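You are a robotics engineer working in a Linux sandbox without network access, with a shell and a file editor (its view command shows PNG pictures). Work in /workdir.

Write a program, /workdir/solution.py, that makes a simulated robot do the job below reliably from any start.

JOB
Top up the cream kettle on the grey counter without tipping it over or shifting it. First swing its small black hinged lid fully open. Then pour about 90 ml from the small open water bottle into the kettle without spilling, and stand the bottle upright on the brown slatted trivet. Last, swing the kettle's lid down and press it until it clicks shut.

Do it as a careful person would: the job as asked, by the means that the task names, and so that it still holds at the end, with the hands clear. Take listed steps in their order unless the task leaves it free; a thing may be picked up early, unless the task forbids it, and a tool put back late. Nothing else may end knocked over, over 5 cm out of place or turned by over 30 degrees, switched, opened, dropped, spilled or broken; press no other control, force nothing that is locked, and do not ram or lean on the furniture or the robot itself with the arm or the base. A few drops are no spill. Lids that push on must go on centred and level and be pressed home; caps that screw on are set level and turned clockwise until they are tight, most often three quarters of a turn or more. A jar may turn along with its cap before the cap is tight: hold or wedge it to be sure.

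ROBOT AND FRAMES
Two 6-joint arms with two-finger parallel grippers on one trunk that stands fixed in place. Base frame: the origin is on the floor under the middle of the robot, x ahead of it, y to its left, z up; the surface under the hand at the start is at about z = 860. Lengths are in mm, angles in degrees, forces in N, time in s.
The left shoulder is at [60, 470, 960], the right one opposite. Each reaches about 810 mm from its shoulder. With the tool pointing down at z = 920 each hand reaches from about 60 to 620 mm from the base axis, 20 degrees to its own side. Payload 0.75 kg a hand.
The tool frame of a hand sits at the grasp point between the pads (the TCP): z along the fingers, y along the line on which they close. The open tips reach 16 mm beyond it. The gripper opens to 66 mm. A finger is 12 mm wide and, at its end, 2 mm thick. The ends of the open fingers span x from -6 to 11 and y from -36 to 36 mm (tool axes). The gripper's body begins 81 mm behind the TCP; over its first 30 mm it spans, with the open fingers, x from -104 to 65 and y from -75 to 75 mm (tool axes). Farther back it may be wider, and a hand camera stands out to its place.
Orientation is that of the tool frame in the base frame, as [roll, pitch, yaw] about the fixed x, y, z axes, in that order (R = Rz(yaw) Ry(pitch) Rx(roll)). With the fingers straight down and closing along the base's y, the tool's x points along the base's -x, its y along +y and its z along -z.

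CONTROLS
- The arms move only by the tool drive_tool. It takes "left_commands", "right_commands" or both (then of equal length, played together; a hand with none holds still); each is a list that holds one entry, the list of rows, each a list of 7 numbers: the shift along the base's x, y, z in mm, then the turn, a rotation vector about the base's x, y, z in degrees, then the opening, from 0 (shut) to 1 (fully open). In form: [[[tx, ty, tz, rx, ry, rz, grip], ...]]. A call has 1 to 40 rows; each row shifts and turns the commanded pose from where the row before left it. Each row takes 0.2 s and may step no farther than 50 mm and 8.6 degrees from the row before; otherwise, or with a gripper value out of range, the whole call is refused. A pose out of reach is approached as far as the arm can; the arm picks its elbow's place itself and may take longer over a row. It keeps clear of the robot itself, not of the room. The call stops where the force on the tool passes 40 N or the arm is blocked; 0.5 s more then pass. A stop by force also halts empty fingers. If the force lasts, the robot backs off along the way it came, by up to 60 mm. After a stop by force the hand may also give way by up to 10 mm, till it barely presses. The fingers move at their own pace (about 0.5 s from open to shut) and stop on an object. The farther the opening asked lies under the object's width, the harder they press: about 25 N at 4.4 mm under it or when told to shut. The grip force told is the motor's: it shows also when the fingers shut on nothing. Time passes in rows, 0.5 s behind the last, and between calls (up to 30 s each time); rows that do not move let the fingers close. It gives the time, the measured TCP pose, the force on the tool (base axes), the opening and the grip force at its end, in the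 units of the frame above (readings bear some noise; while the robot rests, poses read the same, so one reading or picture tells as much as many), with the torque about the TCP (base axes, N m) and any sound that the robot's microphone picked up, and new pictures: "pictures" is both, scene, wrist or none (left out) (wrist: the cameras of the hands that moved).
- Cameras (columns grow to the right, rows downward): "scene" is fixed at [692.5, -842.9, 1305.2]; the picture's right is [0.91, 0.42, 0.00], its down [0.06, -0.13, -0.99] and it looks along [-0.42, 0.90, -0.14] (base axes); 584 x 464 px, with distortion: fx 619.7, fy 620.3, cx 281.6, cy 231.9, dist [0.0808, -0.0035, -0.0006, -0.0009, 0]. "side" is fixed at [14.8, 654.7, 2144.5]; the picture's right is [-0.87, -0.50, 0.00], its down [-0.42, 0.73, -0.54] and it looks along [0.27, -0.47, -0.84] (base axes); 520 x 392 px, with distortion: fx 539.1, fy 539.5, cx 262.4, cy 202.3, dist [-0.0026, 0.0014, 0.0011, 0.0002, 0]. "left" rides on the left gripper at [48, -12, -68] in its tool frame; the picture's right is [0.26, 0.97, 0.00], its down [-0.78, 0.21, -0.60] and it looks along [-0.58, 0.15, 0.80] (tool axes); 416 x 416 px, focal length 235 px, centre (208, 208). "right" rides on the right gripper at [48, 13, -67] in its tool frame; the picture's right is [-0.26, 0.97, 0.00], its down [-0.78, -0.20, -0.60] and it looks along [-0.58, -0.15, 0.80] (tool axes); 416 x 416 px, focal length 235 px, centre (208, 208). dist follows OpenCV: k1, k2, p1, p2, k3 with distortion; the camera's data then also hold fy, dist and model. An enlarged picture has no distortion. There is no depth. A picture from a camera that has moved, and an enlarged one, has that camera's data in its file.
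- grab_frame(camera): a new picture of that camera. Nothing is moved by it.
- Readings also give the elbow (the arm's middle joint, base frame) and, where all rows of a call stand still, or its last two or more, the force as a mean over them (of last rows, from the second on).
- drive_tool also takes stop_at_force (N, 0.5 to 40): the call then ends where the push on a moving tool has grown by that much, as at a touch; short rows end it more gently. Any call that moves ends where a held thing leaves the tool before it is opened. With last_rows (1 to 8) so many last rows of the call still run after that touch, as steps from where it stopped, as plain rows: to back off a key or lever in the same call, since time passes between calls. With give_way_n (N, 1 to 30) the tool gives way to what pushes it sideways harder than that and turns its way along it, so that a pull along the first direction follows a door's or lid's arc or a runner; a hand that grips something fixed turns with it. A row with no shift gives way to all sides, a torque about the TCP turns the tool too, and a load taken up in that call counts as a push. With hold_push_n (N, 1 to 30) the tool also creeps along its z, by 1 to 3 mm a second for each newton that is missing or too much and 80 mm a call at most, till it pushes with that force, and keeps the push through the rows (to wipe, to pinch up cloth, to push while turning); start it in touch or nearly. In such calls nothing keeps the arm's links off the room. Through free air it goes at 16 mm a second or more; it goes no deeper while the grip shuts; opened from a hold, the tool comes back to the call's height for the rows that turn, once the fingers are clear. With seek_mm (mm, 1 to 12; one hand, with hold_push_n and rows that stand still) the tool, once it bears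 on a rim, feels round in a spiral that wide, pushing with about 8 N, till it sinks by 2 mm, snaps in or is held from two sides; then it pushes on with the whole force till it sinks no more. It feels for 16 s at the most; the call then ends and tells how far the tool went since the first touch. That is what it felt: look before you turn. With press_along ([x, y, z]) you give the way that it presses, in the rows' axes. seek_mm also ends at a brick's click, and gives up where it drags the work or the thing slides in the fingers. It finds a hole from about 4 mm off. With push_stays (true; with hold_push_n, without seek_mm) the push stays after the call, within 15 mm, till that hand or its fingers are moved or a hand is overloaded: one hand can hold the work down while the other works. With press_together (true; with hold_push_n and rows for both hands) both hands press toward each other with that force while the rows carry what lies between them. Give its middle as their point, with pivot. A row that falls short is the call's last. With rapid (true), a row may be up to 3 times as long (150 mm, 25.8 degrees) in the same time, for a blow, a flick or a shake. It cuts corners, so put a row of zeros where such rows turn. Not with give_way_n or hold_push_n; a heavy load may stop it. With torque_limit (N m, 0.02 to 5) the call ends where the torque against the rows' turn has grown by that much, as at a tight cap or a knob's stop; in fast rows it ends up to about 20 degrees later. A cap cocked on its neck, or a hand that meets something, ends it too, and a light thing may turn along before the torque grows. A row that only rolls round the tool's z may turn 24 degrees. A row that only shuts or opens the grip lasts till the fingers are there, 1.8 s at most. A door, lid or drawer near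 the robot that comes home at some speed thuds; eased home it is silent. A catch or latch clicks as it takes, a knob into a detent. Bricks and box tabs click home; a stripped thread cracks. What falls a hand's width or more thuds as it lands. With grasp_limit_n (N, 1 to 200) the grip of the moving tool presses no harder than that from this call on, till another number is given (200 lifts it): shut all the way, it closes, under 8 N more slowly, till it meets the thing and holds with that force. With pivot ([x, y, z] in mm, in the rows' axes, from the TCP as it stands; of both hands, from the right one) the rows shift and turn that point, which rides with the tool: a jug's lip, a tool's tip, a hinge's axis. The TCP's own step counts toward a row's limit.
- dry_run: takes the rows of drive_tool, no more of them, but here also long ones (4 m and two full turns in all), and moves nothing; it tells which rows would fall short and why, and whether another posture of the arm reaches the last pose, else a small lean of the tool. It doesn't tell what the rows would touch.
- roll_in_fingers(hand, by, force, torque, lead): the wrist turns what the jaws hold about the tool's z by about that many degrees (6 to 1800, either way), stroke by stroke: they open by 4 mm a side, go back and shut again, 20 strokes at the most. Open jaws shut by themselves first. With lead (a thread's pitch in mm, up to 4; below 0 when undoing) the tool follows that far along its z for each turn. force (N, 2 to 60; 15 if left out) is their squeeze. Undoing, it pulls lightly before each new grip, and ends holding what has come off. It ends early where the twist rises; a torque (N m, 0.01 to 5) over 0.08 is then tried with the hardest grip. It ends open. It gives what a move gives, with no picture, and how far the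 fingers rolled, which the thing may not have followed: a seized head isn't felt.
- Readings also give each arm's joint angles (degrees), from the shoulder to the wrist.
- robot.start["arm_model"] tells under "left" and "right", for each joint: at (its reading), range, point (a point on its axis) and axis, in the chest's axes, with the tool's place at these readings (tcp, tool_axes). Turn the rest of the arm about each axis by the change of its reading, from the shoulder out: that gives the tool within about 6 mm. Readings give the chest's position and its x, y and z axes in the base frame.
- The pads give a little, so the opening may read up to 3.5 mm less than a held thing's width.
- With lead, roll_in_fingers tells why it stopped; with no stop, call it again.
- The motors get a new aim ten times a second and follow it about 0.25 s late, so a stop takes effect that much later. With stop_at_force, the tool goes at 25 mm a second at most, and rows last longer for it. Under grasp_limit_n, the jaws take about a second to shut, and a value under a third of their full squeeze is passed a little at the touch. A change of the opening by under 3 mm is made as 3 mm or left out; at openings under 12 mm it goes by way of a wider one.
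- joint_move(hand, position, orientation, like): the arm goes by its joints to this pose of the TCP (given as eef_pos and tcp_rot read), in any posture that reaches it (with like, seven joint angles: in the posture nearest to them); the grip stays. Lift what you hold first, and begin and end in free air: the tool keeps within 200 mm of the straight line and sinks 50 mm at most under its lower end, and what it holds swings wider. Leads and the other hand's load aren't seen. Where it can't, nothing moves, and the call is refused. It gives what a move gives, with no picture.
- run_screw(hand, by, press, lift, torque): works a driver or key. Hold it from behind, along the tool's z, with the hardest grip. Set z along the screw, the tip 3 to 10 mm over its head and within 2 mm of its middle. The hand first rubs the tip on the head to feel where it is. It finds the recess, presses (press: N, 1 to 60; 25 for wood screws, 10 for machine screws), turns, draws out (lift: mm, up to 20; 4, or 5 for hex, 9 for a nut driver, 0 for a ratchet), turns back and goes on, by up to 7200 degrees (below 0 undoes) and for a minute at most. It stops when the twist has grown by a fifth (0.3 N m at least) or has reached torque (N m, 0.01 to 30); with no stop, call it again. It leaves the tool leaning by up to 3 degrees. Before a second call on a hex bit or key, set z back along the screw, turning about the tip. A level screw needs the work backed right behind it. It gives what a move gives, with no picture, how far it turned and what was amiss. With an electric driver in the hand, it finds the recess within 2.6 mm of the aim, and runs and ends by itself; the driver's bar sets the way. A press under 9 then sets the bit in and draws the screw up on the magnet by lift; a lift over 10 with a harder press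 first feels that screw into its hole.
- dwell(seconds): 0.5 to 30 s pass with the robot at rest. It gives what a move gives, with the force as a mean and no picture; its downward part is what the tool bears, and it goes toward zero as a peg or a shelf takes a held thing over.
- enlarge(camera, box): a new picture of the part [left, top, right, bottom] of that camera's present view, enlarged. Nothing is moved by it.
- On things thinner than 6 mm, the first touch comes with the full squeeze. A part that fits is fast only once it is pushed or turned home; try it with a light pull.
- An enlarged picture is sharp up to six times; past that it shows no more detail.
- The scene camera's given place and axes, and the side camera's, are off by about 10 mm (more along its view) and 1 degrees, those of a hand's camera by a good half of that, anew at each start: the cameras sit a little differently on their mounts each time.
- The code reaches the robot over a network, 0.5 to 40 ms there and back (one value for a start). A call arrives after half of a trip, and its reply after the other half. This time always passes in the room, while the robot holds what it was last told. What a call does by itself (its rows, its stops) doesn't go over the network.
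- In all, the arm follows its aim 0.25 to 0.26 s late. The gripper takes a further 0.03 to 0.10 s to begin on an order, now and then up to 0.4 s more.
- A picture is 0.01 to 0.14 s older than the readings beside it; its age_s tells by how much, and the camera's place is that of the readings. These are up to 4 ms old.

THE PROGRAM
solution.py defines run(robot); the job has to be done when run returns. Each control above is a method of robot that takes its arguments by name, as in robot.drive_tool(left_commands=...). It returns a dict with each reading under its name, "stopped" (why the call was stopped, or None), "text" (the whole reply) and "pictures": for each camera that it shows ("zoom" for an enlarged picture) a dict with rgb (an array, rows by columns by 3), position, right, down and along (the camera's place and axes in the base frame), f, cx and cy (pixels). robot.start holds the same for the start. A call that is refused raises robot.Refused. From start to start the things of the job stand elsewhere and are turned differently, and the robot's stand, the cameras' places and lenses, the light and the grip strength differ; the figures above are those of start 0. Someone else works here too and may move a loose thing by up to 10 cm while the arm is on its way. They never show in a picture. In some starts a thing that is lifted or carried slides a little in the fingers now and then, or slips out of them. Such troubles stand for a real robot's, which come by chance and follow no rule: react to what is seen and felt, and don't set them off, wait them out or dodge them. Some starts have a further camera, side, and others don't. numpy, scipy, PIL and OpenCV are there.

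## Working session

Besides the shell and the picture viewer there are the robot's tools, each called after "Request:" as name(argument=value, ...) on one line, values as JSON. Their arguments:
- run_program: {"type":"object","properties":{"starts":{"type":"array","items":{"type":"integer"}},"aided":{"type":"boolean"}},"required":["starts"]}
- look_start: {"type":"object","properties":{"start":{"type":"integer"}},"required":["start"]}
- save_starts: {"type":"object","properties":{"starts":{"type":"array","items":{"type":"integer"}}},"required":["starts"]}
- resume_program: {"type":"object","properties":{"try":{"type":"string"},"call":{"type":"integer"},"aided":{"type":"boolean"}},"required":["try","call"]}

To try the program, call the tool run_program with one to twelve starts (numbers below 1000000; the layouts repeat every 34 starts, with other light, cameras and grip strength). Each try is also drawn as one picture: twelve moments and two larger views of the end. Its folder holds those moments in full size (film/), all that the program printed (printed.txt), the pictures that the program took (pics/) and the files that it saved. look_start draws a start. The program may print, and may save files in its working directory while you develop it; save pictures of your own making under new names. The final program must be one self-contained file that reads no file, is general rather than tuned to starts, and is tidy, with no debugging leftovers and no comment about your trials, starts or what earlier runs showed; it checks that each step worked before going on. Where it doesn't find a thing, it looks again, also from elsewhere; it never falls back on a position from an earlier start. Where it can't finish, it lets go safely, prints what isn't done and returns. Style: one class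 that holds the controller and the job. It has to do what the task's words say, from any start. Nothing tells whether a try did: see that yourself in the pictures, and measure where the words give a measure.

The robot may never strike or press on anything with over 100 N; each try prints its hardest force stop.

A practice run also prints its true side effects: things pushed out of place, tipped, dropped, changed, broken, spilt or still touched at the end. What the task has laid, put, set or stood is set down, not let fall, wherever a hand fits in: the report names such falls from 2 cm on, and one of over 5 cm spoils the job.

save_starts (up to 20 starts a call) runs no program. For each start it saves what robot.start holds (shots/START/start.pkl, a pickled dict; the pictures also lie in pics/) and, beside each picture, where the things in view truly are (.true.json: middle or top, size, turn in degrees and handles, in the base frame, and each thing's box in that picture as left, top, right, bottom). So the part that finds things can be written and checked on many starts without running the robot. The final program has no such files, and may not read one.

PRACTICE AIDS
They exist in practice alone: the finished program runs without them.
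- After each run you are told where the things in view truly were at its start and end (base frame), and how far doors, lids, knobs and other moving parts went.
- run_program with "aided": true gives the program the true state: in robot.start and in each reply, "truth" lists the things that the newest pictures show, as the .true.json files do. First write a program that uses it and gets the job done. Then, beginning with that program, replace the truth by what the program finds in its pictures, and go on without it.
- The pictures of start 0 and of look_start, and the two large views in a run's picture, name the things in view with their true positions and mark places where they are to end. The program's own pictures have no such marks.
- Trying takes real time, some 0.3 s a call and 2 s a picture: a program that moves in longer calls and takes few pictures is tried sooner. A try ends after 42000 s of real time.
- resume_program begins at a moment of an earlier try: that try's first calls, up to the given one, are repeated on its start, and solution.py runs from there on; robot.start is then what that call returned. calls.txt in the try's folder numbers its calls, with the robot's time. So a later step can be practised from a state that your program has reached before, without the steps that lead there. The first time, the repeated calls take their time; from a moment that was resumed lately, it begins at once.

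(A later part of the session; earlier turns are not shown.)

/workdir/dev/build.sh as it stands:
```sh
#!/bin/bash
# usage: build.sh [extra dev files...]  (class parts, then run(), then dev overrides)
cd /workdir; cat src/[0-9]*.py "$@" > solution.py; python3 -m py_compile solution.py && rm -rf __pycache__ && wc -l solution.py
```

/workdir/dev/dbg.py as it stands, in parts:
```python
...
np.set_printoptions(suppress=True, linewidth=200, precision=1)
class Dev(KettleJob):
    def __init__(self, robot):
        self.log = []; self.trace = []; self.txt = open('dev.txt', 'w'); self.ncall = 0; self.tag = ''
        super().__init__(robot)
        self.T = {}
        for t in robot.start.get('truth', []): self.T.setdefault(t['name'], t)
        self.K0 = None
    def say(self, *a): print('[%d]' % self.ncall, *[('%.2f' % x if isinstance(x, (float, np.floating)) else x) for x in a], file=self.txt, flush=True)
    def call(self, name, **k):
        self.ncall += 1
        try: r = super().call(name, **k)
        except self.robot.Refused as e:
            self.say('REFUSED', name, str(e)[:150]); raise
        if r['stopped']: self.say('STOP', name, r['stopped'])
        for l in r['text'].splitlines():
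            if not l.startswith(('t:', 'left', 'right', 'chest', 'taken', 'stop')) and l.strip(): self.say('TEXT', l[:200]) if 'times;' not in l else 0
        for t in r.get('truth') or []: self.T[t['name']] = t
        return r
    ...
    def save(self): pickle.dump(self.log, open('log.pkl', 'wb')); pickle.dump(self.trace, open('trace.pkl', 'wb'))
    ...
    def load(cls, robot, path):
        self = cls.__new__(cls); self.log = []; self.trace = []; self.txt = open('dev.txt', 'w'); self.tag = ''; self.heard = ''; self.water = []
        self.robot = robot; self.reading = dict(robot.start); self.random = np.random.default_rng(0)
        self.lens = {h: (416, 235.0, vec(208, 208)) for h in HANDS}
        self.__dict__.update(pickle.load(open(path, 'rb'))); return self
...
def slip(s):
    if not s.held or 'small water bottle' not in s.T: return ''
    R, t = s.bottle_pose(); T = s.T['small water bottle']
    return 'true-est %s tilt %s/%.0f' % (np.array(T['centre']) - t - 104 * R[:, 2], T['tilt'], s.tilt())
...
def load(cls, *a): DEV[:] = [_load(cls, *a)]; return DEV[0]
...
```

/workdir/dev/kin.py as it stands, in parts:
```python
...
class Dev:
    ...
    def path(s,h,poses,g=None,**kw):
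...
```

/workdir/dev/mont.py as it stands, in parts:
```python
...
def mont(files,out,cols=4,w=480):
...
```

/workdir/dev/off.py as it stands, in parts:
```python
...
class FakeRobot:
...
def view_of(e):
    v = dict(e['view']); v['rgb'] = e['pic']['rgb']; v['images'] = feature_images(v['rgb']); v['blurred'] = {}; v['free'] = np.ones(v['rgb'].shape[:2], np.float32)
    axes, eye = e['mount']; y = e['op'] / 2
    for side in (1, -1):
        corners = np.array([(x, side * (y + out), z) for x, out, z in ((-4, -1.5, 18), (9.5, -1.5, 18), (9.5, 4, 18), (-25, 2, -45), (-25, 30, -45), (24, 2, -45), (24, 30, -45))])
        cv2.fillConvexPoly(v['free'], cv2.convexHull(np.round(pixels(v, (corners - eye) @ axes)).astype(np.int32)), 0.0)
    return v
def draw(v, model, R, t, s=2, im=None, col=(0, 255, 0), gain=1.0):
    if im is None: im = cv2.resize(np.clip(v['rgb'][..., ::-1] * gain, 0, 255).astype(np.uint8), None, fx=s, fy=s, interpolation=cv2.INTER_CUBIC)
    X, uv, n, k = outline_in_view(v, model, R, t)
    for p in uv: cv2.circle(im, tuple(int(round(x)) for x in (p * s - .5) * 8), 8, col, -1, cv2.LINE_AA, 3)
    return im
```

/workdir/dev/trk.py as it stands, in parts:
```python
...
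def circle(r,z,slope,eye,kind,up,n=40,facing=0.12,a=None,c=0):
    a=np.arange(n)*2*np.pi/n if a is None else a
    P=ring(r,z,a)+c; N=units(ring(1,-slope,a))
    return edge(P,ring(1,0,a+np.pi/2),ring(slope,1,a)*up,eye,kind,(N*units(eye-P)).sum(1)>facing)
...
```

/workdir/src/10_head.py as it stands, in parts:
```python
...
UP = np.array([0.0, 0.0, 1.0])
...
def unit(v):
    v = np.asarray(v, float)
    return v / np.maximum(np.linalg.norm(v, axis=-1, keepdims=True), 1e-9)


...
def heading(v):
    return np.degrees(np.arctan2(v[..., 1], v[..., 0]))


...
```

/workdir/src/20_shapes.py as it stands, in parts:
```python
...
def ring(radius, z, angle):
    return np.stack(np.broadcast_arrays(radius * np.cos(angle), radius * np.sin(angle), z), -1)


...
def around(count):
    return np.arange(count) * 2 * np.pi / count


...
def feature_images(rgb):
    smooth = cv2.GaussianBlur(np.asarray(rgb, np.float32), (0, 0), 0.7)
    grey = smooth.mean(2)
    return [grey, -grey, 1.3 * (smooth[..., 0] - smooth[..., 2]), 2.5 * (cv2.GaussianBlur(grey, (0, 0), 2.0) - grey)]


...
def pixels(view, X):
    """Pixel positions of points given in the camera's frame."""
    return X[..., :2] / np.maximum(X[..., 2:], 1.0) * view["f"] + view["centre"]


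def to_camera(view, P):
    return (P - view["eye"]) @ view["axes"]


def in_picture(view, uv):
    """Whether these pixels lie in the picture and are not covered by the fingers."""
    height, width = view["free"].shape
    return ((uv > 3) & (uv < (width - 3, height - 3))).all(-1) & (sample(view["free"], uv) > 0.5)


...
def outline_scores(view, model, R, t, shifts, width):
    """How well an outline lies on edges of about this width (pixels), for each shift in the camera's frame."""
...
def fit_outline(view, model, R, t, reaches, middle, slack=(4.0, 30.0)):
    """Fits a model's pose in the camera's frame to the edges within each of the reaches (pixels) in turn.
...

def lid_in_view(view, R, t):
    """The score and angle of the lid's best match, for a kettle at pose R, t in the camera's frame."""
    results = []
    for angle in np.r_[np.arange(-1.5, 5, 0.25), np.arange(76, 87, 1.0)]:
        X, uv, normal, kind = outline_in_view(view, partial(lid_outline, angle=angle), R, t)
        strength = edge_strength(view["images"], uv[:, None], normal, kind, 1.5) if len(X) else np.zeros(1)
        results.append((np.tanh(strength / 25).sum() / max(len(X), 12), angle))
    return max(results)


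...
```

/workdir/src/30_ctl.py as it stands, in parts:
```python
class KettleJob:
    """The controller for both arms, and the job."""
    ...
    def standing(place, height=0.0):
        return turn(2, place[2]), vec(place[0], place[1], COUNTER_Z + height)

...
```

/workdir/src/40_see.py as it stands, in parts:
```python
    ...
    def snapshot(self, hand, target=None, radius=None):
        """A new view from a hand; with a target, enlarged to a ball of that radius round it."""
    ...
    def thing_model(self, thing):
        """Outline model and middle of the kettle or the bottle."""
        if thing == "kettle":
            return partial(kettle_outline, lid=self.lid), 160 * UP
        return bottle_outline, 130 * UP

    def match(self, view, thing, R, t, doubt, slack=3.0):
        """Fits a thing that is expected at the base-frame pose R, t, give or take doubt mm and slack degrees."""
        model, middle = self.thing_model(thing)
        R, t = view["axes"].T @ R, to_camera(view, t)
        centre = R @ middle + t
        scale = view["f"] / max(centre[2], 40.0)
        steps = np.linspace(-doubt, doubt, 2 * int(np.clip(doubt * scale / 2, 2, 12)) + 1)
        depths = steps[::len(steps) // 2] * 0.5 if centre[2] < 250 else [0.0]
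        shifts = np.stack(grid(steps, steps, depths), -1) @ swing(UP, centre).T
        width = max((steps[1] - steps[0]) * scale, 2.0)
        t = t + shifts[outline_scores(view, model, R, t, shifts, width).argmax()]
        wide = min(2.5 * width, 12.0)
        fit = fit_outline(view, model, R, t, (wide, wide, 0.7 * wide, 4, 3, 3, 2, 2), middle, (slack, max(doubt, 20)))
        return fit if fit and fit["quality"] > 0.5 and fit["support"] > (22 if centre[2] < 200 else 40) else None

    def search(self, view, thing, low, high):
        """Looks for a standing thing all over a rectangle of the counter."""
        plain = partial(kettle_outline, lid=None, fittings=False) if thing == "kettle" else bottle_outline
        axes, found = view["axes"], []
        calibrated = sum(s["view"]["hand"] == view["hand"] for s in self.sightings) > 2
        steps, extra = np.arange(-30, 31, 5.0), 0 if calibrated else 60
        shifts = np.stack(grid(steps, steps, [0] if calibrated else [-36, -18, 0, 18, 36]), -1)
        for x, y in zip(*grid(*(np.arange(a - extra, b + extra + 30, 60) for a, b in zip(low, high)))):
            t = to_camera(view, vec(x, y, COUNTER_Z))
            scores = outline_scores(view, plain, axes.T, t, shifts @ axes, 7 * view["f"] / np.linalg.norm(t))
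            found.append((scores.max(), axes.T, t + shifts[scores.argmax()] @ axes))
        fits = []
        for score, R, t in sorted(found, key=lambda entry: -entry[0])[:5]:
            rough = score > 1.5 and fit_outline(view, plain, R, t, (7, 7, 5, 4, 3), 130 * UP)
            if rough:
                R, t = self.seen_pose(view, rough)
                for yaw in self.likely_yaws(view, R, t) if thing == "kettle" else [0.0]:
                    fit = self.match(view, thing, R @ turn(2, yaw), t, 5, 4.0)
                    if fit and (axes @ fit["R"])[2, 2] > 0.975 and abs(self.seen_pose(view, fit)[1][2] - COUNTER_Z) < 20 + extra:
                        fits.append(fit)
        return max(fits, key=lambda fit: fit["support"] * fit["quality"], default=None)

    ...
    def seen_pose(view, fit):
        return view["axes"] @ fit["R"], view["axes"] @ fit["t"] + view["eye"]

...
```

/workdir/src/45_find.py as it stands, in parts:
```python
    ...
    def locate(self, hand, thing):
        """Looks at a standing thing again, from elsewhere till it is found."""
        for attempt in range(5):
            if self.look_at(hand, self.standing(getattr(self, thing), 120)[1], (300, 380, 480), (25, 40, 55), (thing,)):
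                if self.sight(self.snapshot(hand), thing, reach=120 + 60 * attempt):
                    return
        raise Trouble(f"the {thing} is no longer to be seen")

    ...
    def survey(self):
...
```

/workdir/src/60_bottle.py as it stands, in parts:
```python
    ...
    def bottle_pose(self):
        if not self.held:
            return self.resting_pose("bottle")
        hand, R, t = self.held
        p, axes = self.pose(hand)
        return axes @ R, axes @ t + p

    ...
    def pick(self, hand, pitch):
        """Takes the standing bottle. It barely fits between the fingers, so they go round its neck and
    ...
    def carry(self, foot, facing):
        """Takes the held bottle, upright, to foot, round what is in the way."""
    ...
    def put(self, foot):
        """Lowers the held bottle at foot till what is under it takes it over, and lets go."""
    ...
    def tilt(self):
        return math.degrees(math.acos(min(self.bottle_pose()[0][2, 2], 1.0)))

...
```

View /workdir/runs/022_start36/film.png

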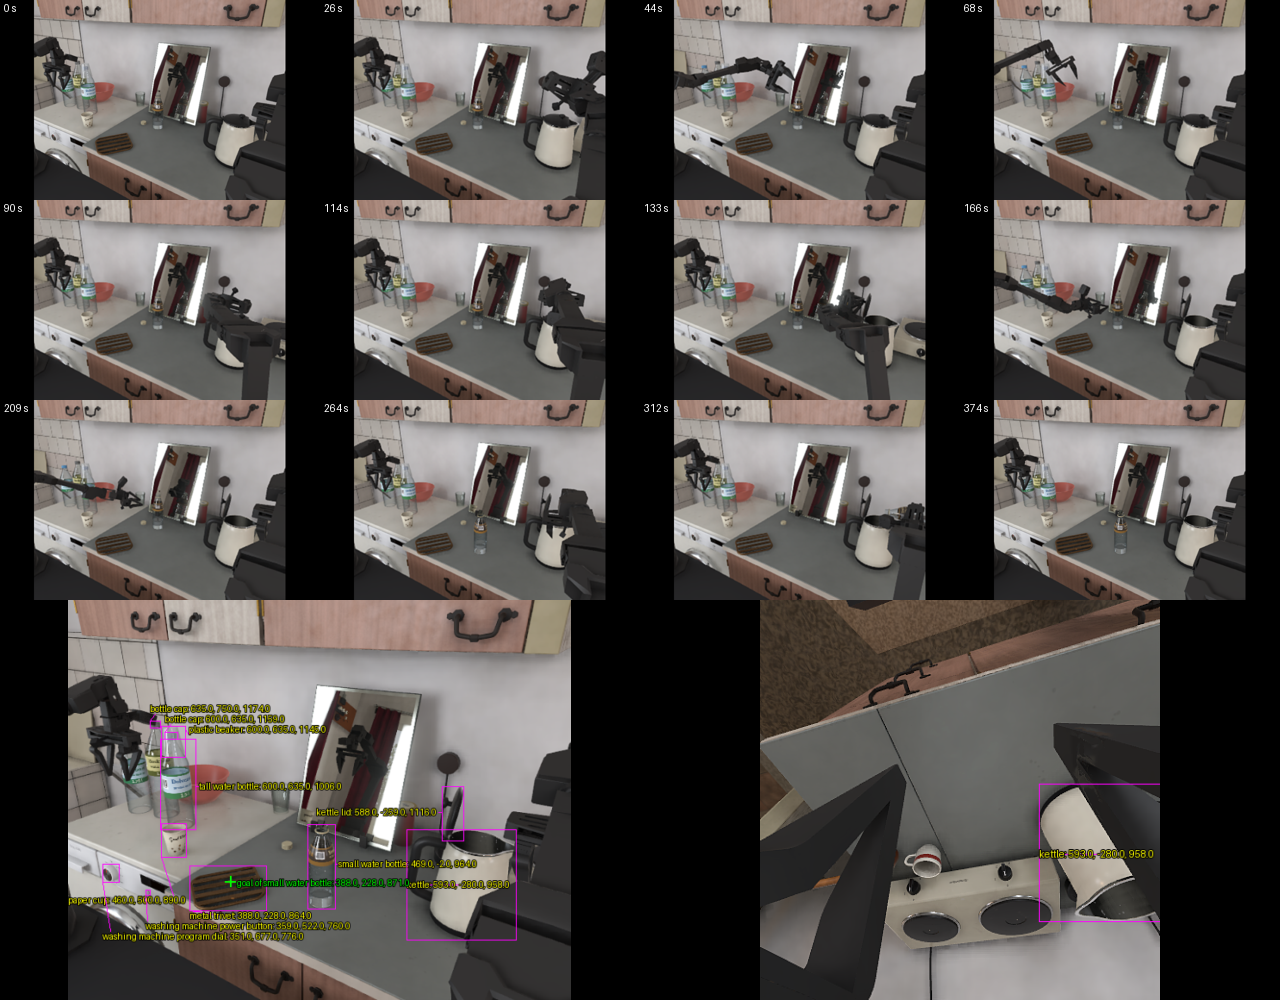

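```bash
cd /workdir; cat > /tmp/c1.py <<'E'
exec(open('/workdir/dev/off.py').read()); sys.path.insert(0,'/workdir/dev'); from mont import mont
d=KettleJob(FakeRobot(22)); ims=[]
for run,ns in (('022_start36',(126,129,139,142,155)),('022_start34',(89,))):
  for e in pickle.load(open(f'/workdir/runs/{run}/log.pkl','rb')):
    if e['n'] not in ns: continue
    v=view_of(e); thing='kettle' if e['n']==89 else 'bottle'; d.lid=e['lid']
    R,t=d.standing(e[thing]); model,mid=d.thing_model(thing)
    fit=fit_outline(v,model,v['axes'].T@R,to_camera(v,t),(12,12,8,4,3,3,2,2),mid,(3,20))
    print(e['n'],fit and (fit['quality'],fit['support'],d.seen_pose(v,fit)[1]-t))
    im=draw(v,model,v['axes'].T@R,to_camera(v,t),1,col=(0,0,255))
    if fit: draw(v,model,fit['R'],fit['t'],1,im)
    ims.append(im)
mont(ims,'/tmp/m.png',3,416)
E
python3 /tmp/c1.py
```

```text
129 (0.4755241870880127, 56.111854553222656, array([0.93, 0.13, 1.7 ]))
142 (0.4833354353904724, 50.266883850097656, array([ 0.63, -0.3 ,  1.55]))
155 (0.6146798133850098, 72.53221893310547, array([-0.62,  0.37,  0.79]))
89 (0.7165623307228088, 78.82185363769531, array([ 0.74, -0.99, -1.  ]))
```

View /tmp/m.png

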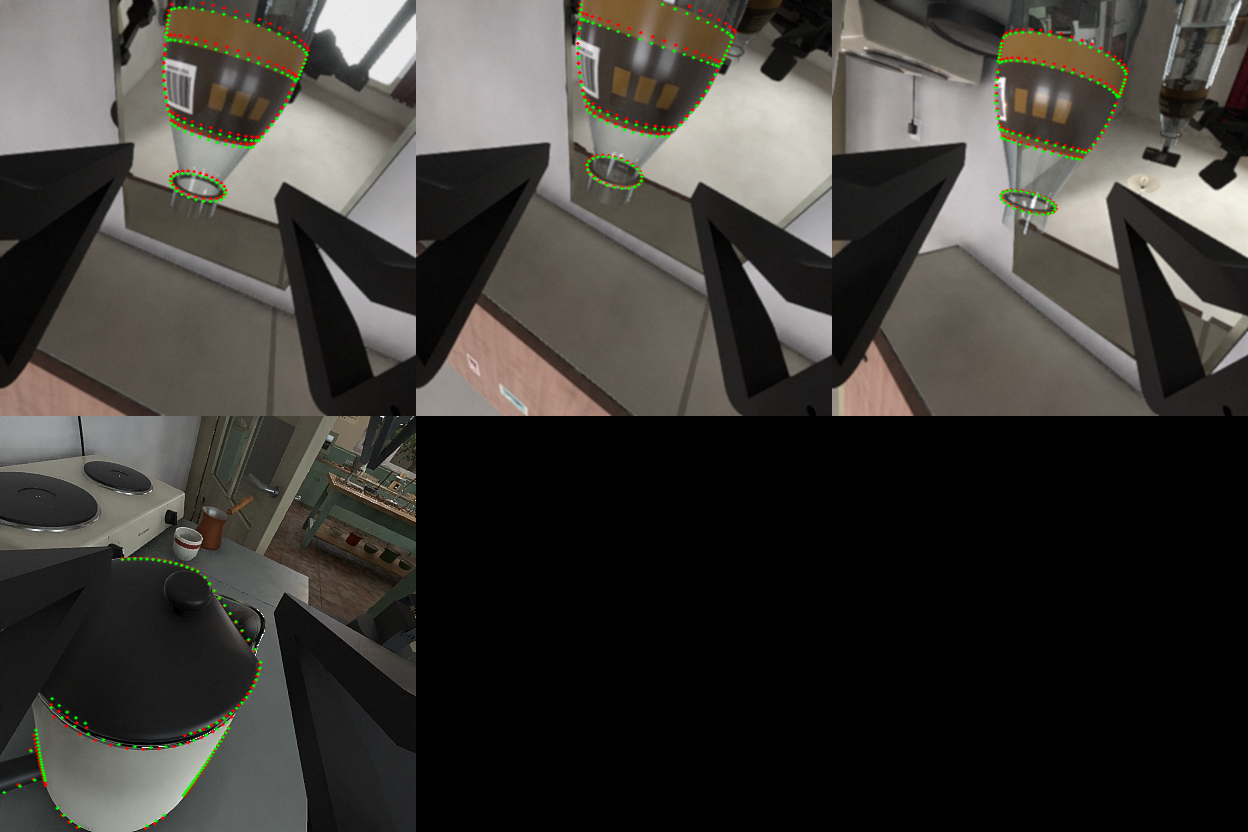

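```bash
cd /workdir; python3 - <<'E'
p='src/40_see.py'; s=open(p).read()
a=s.index('        t = t + shifts[outline_scores(view, model, R, t, shifts, width).argmax()]'); b=s.index('    def search(self')
s=s[:a]+'''        wide = min(2.5 * width, 12.0)
        fits = [fit_outline(view, model, R, t + shift, (wide, wide, 0.7 * wide, 4, 3, 3, 2, 2), middle, (slack, max(doubt, 20)))
                for shift in (shifts[outline_scores(view, model, R, t, shifts, width).argmax()], 0)]
        return best_fit(fit for fit in fits if fit and fit["quality"] > 0.5 and fit["support"] > (22 if centre[2] < 200 else 40))

'''+s[b:]
s=s.replace('''max(fits, key=lambda fit: fit["support"] * fit["quality"], default=None)''','best_fit(fits)')
open(p,'w').write(s)
p='src/20_shapes.py'; s=open(p).read()
s=s.replace('''def lid_in_view(''','''def best_fit(fits):
    return max(fits, key=lambda fit: fit["support"] * fit["quality"], default=None)


def lid_in_view(''')
open(p,'w').write(s)
E
cat > /tmp/c2.py <<'E'
exec(open('/workdir/dev/off.py').read())
d=KettleJob(FakeRobot(22)); V=[]
for run in ('022_start36','022_start34','019_start90','021_start90','018_start90'):
  for e in pickle.load(open(f'/workdir/runs/{run}/log.pkl','rb')):
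    if e['bottle'] is None: continue
    if e['held']:
        h,R,t=e['held']; p,A=e['poses'][h]; R,t=A@R,A@t+p
        if h==e['view']['hand']: continue
    else: R,t=d.standing(e['bottle'])
    if e['tag'] in ('close_in','measure_water') or e['tag'].startswith(('held','stand')):
        v=view_of(e); X=to_camera(v,t+130*UP)
        if X[2]>0 and in_picture(v,pixels(v,X)[None])[0] or e['tag']=='close_in' and np.linalg.norm(X)<200: V.append((v,R,t,e['tag']))
def q(v,R,t):
    R,t=v['axes'].T@R,to_camera(v,t); f=fit_outline(v,bottle_outline,R,t,(12,12,8,4,3,3,2,2),130*UP,(3,20)); return f['quality'] if f else 0
import types
best0=best_fit
for gain in (1.0,1.6,2.3):
    T,F=[],[]
    for v,R,t,tag in V:
        im=feature_images(v['rgb']); im[2]=im[2]*gain; v['images']=im; v['blurred']={}
        f=d.match(v,'bottle',R,t,15); T.append(f['quality'] if f else 0)
        for k in (-1,1):
            f=d.match(v,'bottle',R,t+k*75*unit(np.cross(UP,v['eye']-t)),15); F.append(f['quality'] if f else 0)
    print(gain,len(T),np.sort(T)[:10],np.median(T),'false',np.sort(F)[::-1][:6])
E
python3 /tmp/c2.py
```

```text
1.0 78 [0.   0.   0.   0.   0.5  0.51 0.51 0.52 0.52 0.53] 0.6008478701114655 false [0 0 0 0 0 0]
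1.6 78 [0.   0.   0.   0.51 0.52 0.53 0.54 0.55 0.55 0.55] 0.6163037419319153 false [0 0 0 0 0 0]
2.3 78 [0.   0.   0.   0.53 0.54 0.54 0.55 0.55 0.55 0.56] 0.6195225715637207 false [0 0 0 0 0 0]
```

```bash
cd /workdir; sed -i 's/1.3 \* (smooth\[..., 0\] - smooth\[..., 2\])/2.0 * (smooth[..., 0] - smooth[..., 2])/' src/20_shapes.py; python3 - <<'E'
s=open('/tmp/c2.py').read()
s=s[:s.index('import types')]+'''
import re
src=open('/workdir/src/40_see.py').read().replace('fit["quality"] > 0.5 and','fit["quality"] > 0.05 and').replace('(22 if centre[2] < 200 else 40)','0')
exec('class X(KettleJob):\\n'+src); d.__class__=X
T,F=[],[]
for v,R,t,tag in V:
    f=d.match(v,'bottle',R,t,15); T.append((f['quality'],f['support']) if f else (0,0))
    for k in (-1.3,-1,-.5,.5,1,1.3):
        t2=t+k*75*unit(np.cross(UP,v['eye']-t)); f=d.match(v,'bottle',R,t2,15)
        if f and np.linalg.norm(d.seen_pose(v,f)[1]+130*d.seen_pose(v,f)[0][:,2]-t-130*UP)>20: F.append((f['quality'],f['support']))
print(np.array(sorted(T)[:10]).T); print(np.array(sorted(F)[::-1][:10]).T)
'''
open('/tmp/c3.py','w').write(s)
E
python3 /tmp/c3.py
```

```text
[[ 0.    0.    0.49  0.51  0.52  0.53  0.54  0.54  0.55  0.55]
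 [ 0.    0.   50.92 60.29 69.32 73.2  70.57 73.3  71.66 72.18]]
[[ 0.44  0.4   0.37  0.37  0.36  0.36  0.35  0.35  0.35  0.35]
 [23.67 21.78 18.36 15.77 35.22 32.66 32.59 34.35 19.35 33.96]]
```

```bash
cd /workdir; python3 - <<'E'
p='src/40_see.py'; s=open(p).read()
s=s.replace('''        return best_fit(fit for fit in fits if fit and fit["quality"] > 0.5 and fit["support"] > (22 if centre[2] < 200 else 40))
''','''        quality, support = (0.42, 42) if thing == "bottle" else (0.5, 22 if centre[2] < 200 else 40)
        return best_fit(fit for fit in fits if fit and fit["quality"] > quality and fit["support"] > support)
''')
open(p,'w').write(s)
p='dev/dbg.py'; s=open(p).read()
s=s.replace("print('[%d]' % self.ncall,","print('[%d %.0f %.0fm]' % (self.ncall, self.reading['t'], (time.time() - T0) / 60),").replace("class Dev(","T0 = time.time()\nclass Dev(")
s=s.replace("        try: r = super().call(name, **k)\n","        t0, s0 = time.time(), self.reading['t']\n        try: r = super().call(name, **k)\n")
s=s.replace("        if r['stopped']: self.say('STOP', name, r['stopped'])","        if time.time() - t0 > 25: self.say('SLOW', name, 'wall %.0f sim %.1f' % (time.time() - t0, r.get('t', s0) - s0), 'tilt %.0f' % self.tilt() if self.held else '')\n        if r['stopped']: self.say('STOP', name, r['stopped'][:90])")
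open(p,'w').write(s)
E
cat > dev/x8.py <<'E'
def run(robot):
    global GRIP_HEIGHT
    d = Dev(robot)
    try:
        d.survey()
        for GRIP_HEIGHT, pitch in ((96, 0), (108, 8), (122, 18), (96, 18), (140, 0), (96, 8)):
            foot = d.standing(d.bottle)[1]
            if not d.pick('left', pitch): d.locate('left', 'bottle'); continue
            d.tag = 'own %d %d' % (GRIP_HEIGHT, pitch); d.snapshot('left'); d.say(slip(d))
            R, t = d.bottle_pose()
            d.carry(t + 25 * UP, heading(R[:, 0]) - 25)
            d.tag = 'own %d %d' % (GRIP_HEIGHT, pitch); d.snapshot('left'); d.say(slip(d))
            d.put(foot)
    except Exception: d.say(traceback.format_exc()[-900:]); print('CRASH')
    finally: d.save()
E
dev/build.sh dev/dbg.py dev/x8.py
```

```text
1869 solution.py
```

Request:
run_program(starts=[36,42,47], aided=true)

```text
start 36: the program ran to its end; ended at 292 s after 203 calls; force stops 0; side effects: none; picture: runs/023_start36/film.png
truly, at the start (base frame, mm): kettle lid middle [600.0, -307.0, 1059.0], turned to -0.0 degrees (shut 0.0, open 82.0); small water bottle middle [660.0, 134.0, 964.0], turned 28.0 degrees; kettle middle [594.0, -279.0, 958.0], turned 103.0 degrees; metal trivet middle [388.0, 228.0, 864.0], turned 143.0 degrees; paper cup middle [460.0, 500.0, 890.0], turned 0.0 degrees; bottle cap middle [600.0, 635.0, 1159.0], turned -10.0 degrees; plastic beaker middle [600.0, 635.0, 1145.0], turned 5.0 degrees; tall water bottle middle [600.0, 635.0, 1006.0], turned -10.0 degrees; washing machine power button middle [359.0, 522.0, 760.0], slid to -0.0 (shut 0.0, open 2.0); washing machine start button middle [359.0, 417.0, 760.0], slid to -0.0 (shut 0.0, open 2.0); bottle cap middle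 [635.0, 750.0, 1174.0], turned -40.0 degrees; washing machine program dial middle [351.0, 677.0, 776.0], turned to -0.0 degrees (shut 0.0, open 315.0)
truly, at the end (base frame, mm): kettle lid middle [600.0, -307.0, 1059.0], turned to -0.0 degrees (shut 0.0, open 82.0); small water bottle middle [665.0, 128.0, 964.0], turned 26.0 degrees; kettle middle [594.0, -279.0, 958.0], turned 103.0 degrees; metal trivet middle [388.0, 228.0, 864.0], turned 143.0 degrees; standing mirror middle [846.0, 123.0, 1084.0], turned -92.0 degrees; bottle cap middle [650.0, 230.0, 867.0], turned 0.0 degrees; tea tin lid middle [875.0, -50.0, 979.0], turned -90.0 degrees; tea tin middle [875.0, -50.0, 921.0], turned -90.0 degrees; drinking glass middle [875.0, 420.0, 900.0], turned 0.0 degrees; kettle switch middle [683.0, -235.0, 882.0], turned to -0.0 degrees (shut 0.0, open 14.0)
truly, parts that move: kettle lid turns from 0 (shut) to 82 (open) degrees: -0 at the start, -0 to -0 on the way, -0 at the end; washing machine power button slides from 0 (shut) to 2 (open) mm: -0 at the start, -0 to -0 on the way, -0 at the end; washing machine start button slides from 0 (shut) to 2 (open) mm: -0 at the start, -0 to -0 on the way, -0 at the end; washing machine program dial turns from 0 (shut) to 315 (open) degrees: -0 at the start, -0 to -0 on the way, -0 at the end; left hot plate heat dial turns from 210 (shut) to 0 (open) degrees: 210 at the start, 210 to 210 on the way, 210 at the end; right hot plate heat dial turns from 210 (shut) to 0 (open) degrees: 210 at the start, 210 to 210 on the way, 210 at the end; kettle switch turns from 0 (shut) to 14 (open) degrees: -0 at the start, -0 to -0 on the way, -0 at the end

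start 42: the program ran to its end; ended at 242 s after 182 calls; force stops 0; side effects: none; picture: runs/023_start42/film.png
truly, at the start (base frame, mm): kettle lid middle [479.0, -9.0, 1059.0], turned to -0.0 degrees (shut 0.0, open 82.0); small water bottle middle [502.0, 226.0, 964.0], turned -179.0 degrees; kettle middle [488.0, 18.0, 958.0], turned 73.0 degrees; metal trivet middle [350.0, 419.0, 864.0], turned 146.0 degrees; paper cup middle [410.0, 700.0, 890.0], turned 0.0 degrees; coffee pot middle [539.0, -622.0, 918.0], turned -110.0 degrees; coffee cup middle [576.0, -460.0, 888.0], turned -110.0 degrees; wide glazed door handle middle [445.0, -818.0, 994.0], turned to -0.0 degrees (shut 0.0, open 35.0); bottle cap middle [600.0, 430.0, 867.0], turned 0.0 degrees; washing machine start button middle [309.0, 617.0, 760.0], slid to -0.0 (shut 0.0, open 2.0); right hot plate heat dial middle [653.0, -515.0, 903.0], turned to 210.0 degrees (shut 210.0, open 0.0); bottle cap middle [550.0, 835.0, 1159.0], turned -10.0 degrees; plastic beaker middle [550.0, 835.0, 1145.0], turned 5.0 degrees
truly, at the end (base frame, mm): kettle lid middle [479.0, -9.0, 1059.0], turned to -0.0 degrees (shut 0.0, open 82.0); small water bottle middle [500.0, 227.0, 964.0], turned -174.0 degrees; kettle middle [488.0, 18.0, 958.0], turned 73.0 degrees; metal trivet middle [350.0, 419.0, 864.0], turned 146.0 degrees; standing mirror middle [796.0, 323.0, 1084.0], turned -92.0 degrees; kettle switch middle [588.0, 13.0, 882.0], turned to -0.0 degrees (shut 0.0, open 14.0); bottle cap middle [600.0, 430.0, 867.0], turned 0.0 degrees; tea tin lid middle [825.0, 150.0, 979.0], turned -90.0 degrees; tea tin middle [825.0, 150.0, 921.0], turned -90.0 degrees; coffee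 pot middle [539.0, -622.0, 918.0], turned -110.0 degrees; coffee cup middle [576.0, -460.0, 888.0], turned -110.0 degrees; wide glazed door handle middle [445.0, -818.0, 994.0], turned to -0.0 degrees (shut 0.0, open 35.0); right hot plate heat dial middle [653.0, -515.0, 903.0], turned to 210.0 degrees (shut 210.0, open 0.0)
truly, parts that move: kettle lid turns from 0 (shut) to 82 (open) degrees: -0 at the start, -0 to -0 on the way, -0 at the end; wide glazed door handle turns from 0 (shut) to 35 (open) degrees: -0 at the start, -0 to -0 on the way, -0 at the end; washing machine start button slides from 0 (shut) to 2 (open) mm: -0 at the start, -0 to -0 on the way, -0 at the end; right hot plate heat dial turns from 210 (shut) to 0 (open) degrees: 210 at the start, 210 to 210 on the way, 210 at the end; kettle switch turns from 0 (shut) to 14 (open) degrees: -0 at the start, -0 to -0 on the way, -0 at the end; near wall cupboard door turns from 0 (shut) to 100 (open) degrees: 0 at the start, 0 to 0 on the way, 0 at the end

start 47: the program ran to its end; ended at 248 s after 184 calls; force stops 0; side effects: none; picture: runs/023_start47/film.png
truly, at the start (base frame, mm): kettle lid middle [395.0, -136.0, 1059.0], turned to -0.0 degrees (shut 0.0, open 82.0); small water bottle middle [459.0, 32.0, 964.0], turned 1.0 degrees; kettle middle [369.0, -147.0, 958.0], turned -156.0 degrees; metal trivet middle [399.0, 201.0, 864.0], turned 37.0 degrees; paper cup middle [360.0, 550.0, 890.0], turned 0.0 degrees; bottle cap middle [500.0, 685.0, 1159.0], turned -10.0 degrees; plastic beaker middle [500.0, 685.0, 1145.0], turned 5.0 degrees; tall water bottle middle [500.0, 685.0, 1006.0], turned -10.0 degrees; coffee cup middle [526.0, -610.0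, 888.0], turned -110.0 degrees; left hot plate heat dial middle [603.0, -435.0, 903.0], turned to 210.0 degrees (shut 210.0, open 0.0); washing machine power button middle [259.0, 572.0, 760.0], slid to -0.0 (shut 0.0, open 2.0); coffee pot middle [489.0, -772.0, 918.0], turned -110.0 degrees; bottle cap middle [550.0, 280.0, 867.0], turned 0.0 degrees; grey-capped bottle middle [535.0, 800.0, 1014.0], turned -40.0 degrees; right hot plate heat dial middle [603.0, -665.0, 903.0], turned to 210.0 degrees (shut 210.0, open 0.0)
truly, at the end (base frame, mm): kettle lid middle [395.0, -136.0, 1059.0], turned to -0.0 degrees (shut 0.0, open 82.0); small water bottle middle [456.0, 33.0, 964.0], turned -39.0 degrees; kettle middle [369.0, -147.0, 958.0], turned -156.0 degrees; metal trivet middle [399.0, 201.0, 864.0], turned 37.0 degrees; kettle switch middle [308.0, -68.0, 882.0], turned to -0.0 degrees (shut 0.0, open 14.0); standing mirror middle [746.0, 173.0, 1084.0], turned -92.0 degrees; tea tin lid middle [775.0, 0.0, 979.0], turned -90.0 degrees; bottle cap middle [550.0, 280.0, 867.0], turned 0.0 degrees; tea tin middle [775.0, 0.0, 921.0], turned -90.0 degrees; coffee cup middle [526.0, -610.0, 888.0], turned -110.0 degrees; left hot plate heat dial middle [603.0, -435.0, 903.0], turned to 210.0 degrees (shut 210.0, open 0.0); coffee pot middle [489.0, -772.0, 918.0], turned -110.0 degrees; kettle base middle [766.0, -196.0, 871.0], turned 60.0 degrees; right hot plate heat dial middle [603.0, -665.0, 903.0], turned to 210.0 degrees (shut 210.0, open 0.0)
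truly, parts that move: kettle lid turns from 0 (shut) to 82 (open) degrees: -0 at the start, -0 to -0 on the way, -0 at the end; left hot plate heat dial turns from 210 (shut) to 0 (open) degrees: 210 at the start, 210 to 210 on the way, 210 at the end; washing machine power button slides from 0 (shut) to 2 (open) mm: -0 at the start, -0 to -0 on the way, -0 at the end; right hot plate heat dial turns from 210 (shut) to 0 (open) degrees: 210 at the start, 210 to 210 on the way, 210 at the end; kettle switch turns from 0 (shut) to 14 (open) degrees: -0 at the start, -0 to -0 on the way, -0 at the end; near wall cupboard door turns from 0 (shut) to 100 (open) degrees: 0 at the start, 0 to 0 on the way, 0 at the end; washing machine program dial turns from 0 (shut) to 315 (open) degrees: -0 at the start, -0 to -0 on the way, -0 at the end
```

```bash
cd /workdir; for r in runs/023*; do echo $r; grep -v " rec \|close_in\|search_triv" $r/dev.txt | cut -c1-130 | tail -n +2; done
```

```text
runs/023_start36
[75 109 7m] pick True ('left', 0) F [-0.8, 0.8, -11.6] T [-0.2, -0.38, 0.0] op 53.8 gf 16.1
[76 109 7m] true-est [-8.8 -7.3 -0.9] tilt 0/0
[78 111 7m] true-est [-8.9 -6.8 -1.5] tilt 0/0
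[91 131 8m] put [666.3 141.9   0. ]
[103 147 10m] pick True ('left', 8) F [-0.2, 1.4, -11.1] T [-0.25, -0.15, -0.23] op 53.4 gf 16.1
[104 147 10m] true-est [-8.1 -6.4 -0.7] tilt 1/0
[107 151 10m] true-est [-8.2 -6.4 -0.7] tilt 1/0
[121 174 12m] put [668.1 140.1   0. ]
[129 183 12m] sight FAILED
[130 185 12m] pick False ('left', 18) F [15.5, -10.1, -2.6] T [-0.18, 0.16, -0.32] op 65.9 gf 0.0
[147 208 14m] pick True ('left', 18) F [0.2, -1.9, -9.7] T [0.17, -0.16, 0.26] op 53.1 gf 16.7
[148 208 14m] true-est [-12.5  -6.2  -3. ] tilt 3/0
[151 215 14m] true-est [-11.7  -3.6  -5.7] tilt 4/0
[163 234 16m] put [666.9 139.3   0. ]
[167 239 16m] sight FAILED
[168 240 16m] pick False ('left', 0) F [-4.6, 0.7, -5.7] T [-0.09, -0.03, 0.05] op 65.9 gf 0.0
[185 262 18m] pick True ('left', 8) F [-1.1, 0.6, -11.4] T [-0.3, -0.22, -0.16] op 54.1 gf 17.1
[186 262 18m] true-est [-7.5 -8.   0. ] tilt 0/1
[189 266 18m] true-est [-7.1 -8.4 -0.9] tilt 0/0
[190 271 19m] SLOW drive_tool wall 30 sim 5.0 tilt 0
[203 292 20m] put [669.9 137.2   0. ]
runs/023_start42
[72 98 6m] pick True ('left', 0) F [-1.7, 1.4, -14.4] T [-0.21, -0.34, 0.01] op 53.2 gf 19.2
[73 98 6m] true-est [-5.2  1.2 -1.1] tilt 0/0
[75 101 6m] true-est [-5.5  1.5 -1. ] tilt 0/0
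[89 121 8m] put [506.8 224.2   0. ]
[95 126 8m] sight FAILED
[96 128 8m] pick False ('left', 8) F [11.6, -8.8, -4.9] T [-0.21, -0.29, 0.08] op 66.1 gf 0.0
[105 138 9m] sight FAILED
[106 140 9m] pick False ('left', 18) F [14.3, -4.4, -0.8] T [0.08, 0.04, 0.4] op 66.1 gf 0.1
[121 159 10m] pick True ('left', 18) F [-0.6, -0.4, -13.2] T [0.01, -0.34, 0.1] op 53.2 gf 18.9
[122 159 10m] true-est [-5.   0.4 -1.1] tilt 0/0
[124 163 10m] true-est [-4.9  1.1 -0.5] tilt 0/0
[138 185 12m] put [508.7 226.6   0. ]
[142 189 12m] sight FAILED
[143 190 12m] pick False ('left', 0) F [-5.1, 3.5, -3.8] T [0.15, 0.37, 0.08] op 66.1 gf 0.1
[165 218 14m] pick True ('left', 8) F [-0.6, 0.2, -14.0] T [-0.14, -0.37, -0.12] op 52.8 gf 19.1
[166 218 14m] true-est [-5.   2.4 -1.2] tilt 0/0
[168 220 14m] true-est [-4.8  1.8 -1.5] tilt 0/0
[182 242 16m] put [506.5 224.3   0. ]
runs/023_start47
[73 108 7m] pick True ('left', 0) F [0.0, 1.3, -12.3] T [-0.38, -0.32, -0.03] op 53.4 gf 16.8
[74 108 7m] true-est [-5.7 -1.9 -0.6] tilt 0/0
[76 110 8m] true-est [-5.5 -2.1 -0.7] tilt 0/0
[90 132 9m] put [463.1  34.2   0. ]
[97 137 10m] sight FAILED
[98 140 10m] pick False ('left', 8) F [9.4, -11.7, -2.3] T [0.3, 0.37, 0.04] op 65.9 gf 0.1
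[106 147 10m] sight FAILED
[107 149 10m] pick False ('left', 18) F [8.0, -12.8, 0.3] T [-0.03, 0.17, -0.15] op 65.9 gf 0.1
[128 173 12m] pick True ('left', 18) F [-0.9, -0.3, -10.3] T [-0.05, -0.34, 0.25] op 54.7 gf 16.2
[129 173 12m] true-est [-4.2 -2.1 -0.1] tilt 0/1
[131 177 12m] true-est [-4.5 -1.4 -0.7] tilt 0/0
[145 198 14m] put [462.6  32.2   0. ]
[149 202 14m] sight FAILED
[150 203 14m] pick False ('left', 0) F [-8.0, 9.9, -2.4] T [-0.31, -0.28, 0.03] op 65.6 gf 0.1
[167 225 16m] pick True ('left', 8) F [-1.4, 1.2, -11.8] T [-0.34, -0.27, 0.09] op 53.8 gf 16.4
[168 225 16m] true-est [-4.  -2.7  0.1] tilt 1/0
[170 228 16m] true-est [-4.1 -2.6 -0.3] tilt 1/0
[184 248 18m] put [460.4  34.6   0. ]
```

```bash
cd /workdir; cat > /tmp/o1.py <<'E'
exec(open('/workdir/dev/off.py').read()); sys.path.insert(0,'/workdir/dev'); from mont import mont
ims=[]
for run in ('023_start36','023_start42','023_start47'):
  for i,e in enumerate([e for e in pickle.load(open(f'/workdir/runs/{run}/log.pkl','rb')) if e['tag'].startswith('own')]):
    if (run[-2:],i) not in (('36',0),('36',3),('36',5),('42',1),('42',2),('47',1),('47',2),('47',5)): continue
    v=view_of(e); h,R,t=e['held']; A,eye=e['mount']; R,t=A.T@R,A.T@(t-eye)
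    im=np.clip(v['rgb'][...,::-1]*1.2,0,255).astype(np.uint8).copy()
    for r,z in ((31.4,116.8),(15.4,191.9)):
        for p in pixels(v,ring(r,z,around(24))@R.T+t): cv2.circle(im,tuple(int(x) for x in p),1,(0,255,0),-1)
    cv2.putText(im,run[-2:]+e['tag'],(5,400),0,.6,(0,255,255),1); ims.append(im)
mont(ims,'/tmp/m.png',4,340)
E
python3 /tmp/o1.py
```

```text
Traceback (most recent call last):
  File "/tmp/o1.py", line 6, in <module>
    v=view_of(e); h,R,t=e['held']; A,eye=e['mount']; R,t=A.T@R,A.T@(t-eye)
                  ^^^^^
TypeError: cannot unpack non-iterable NoneType object
```

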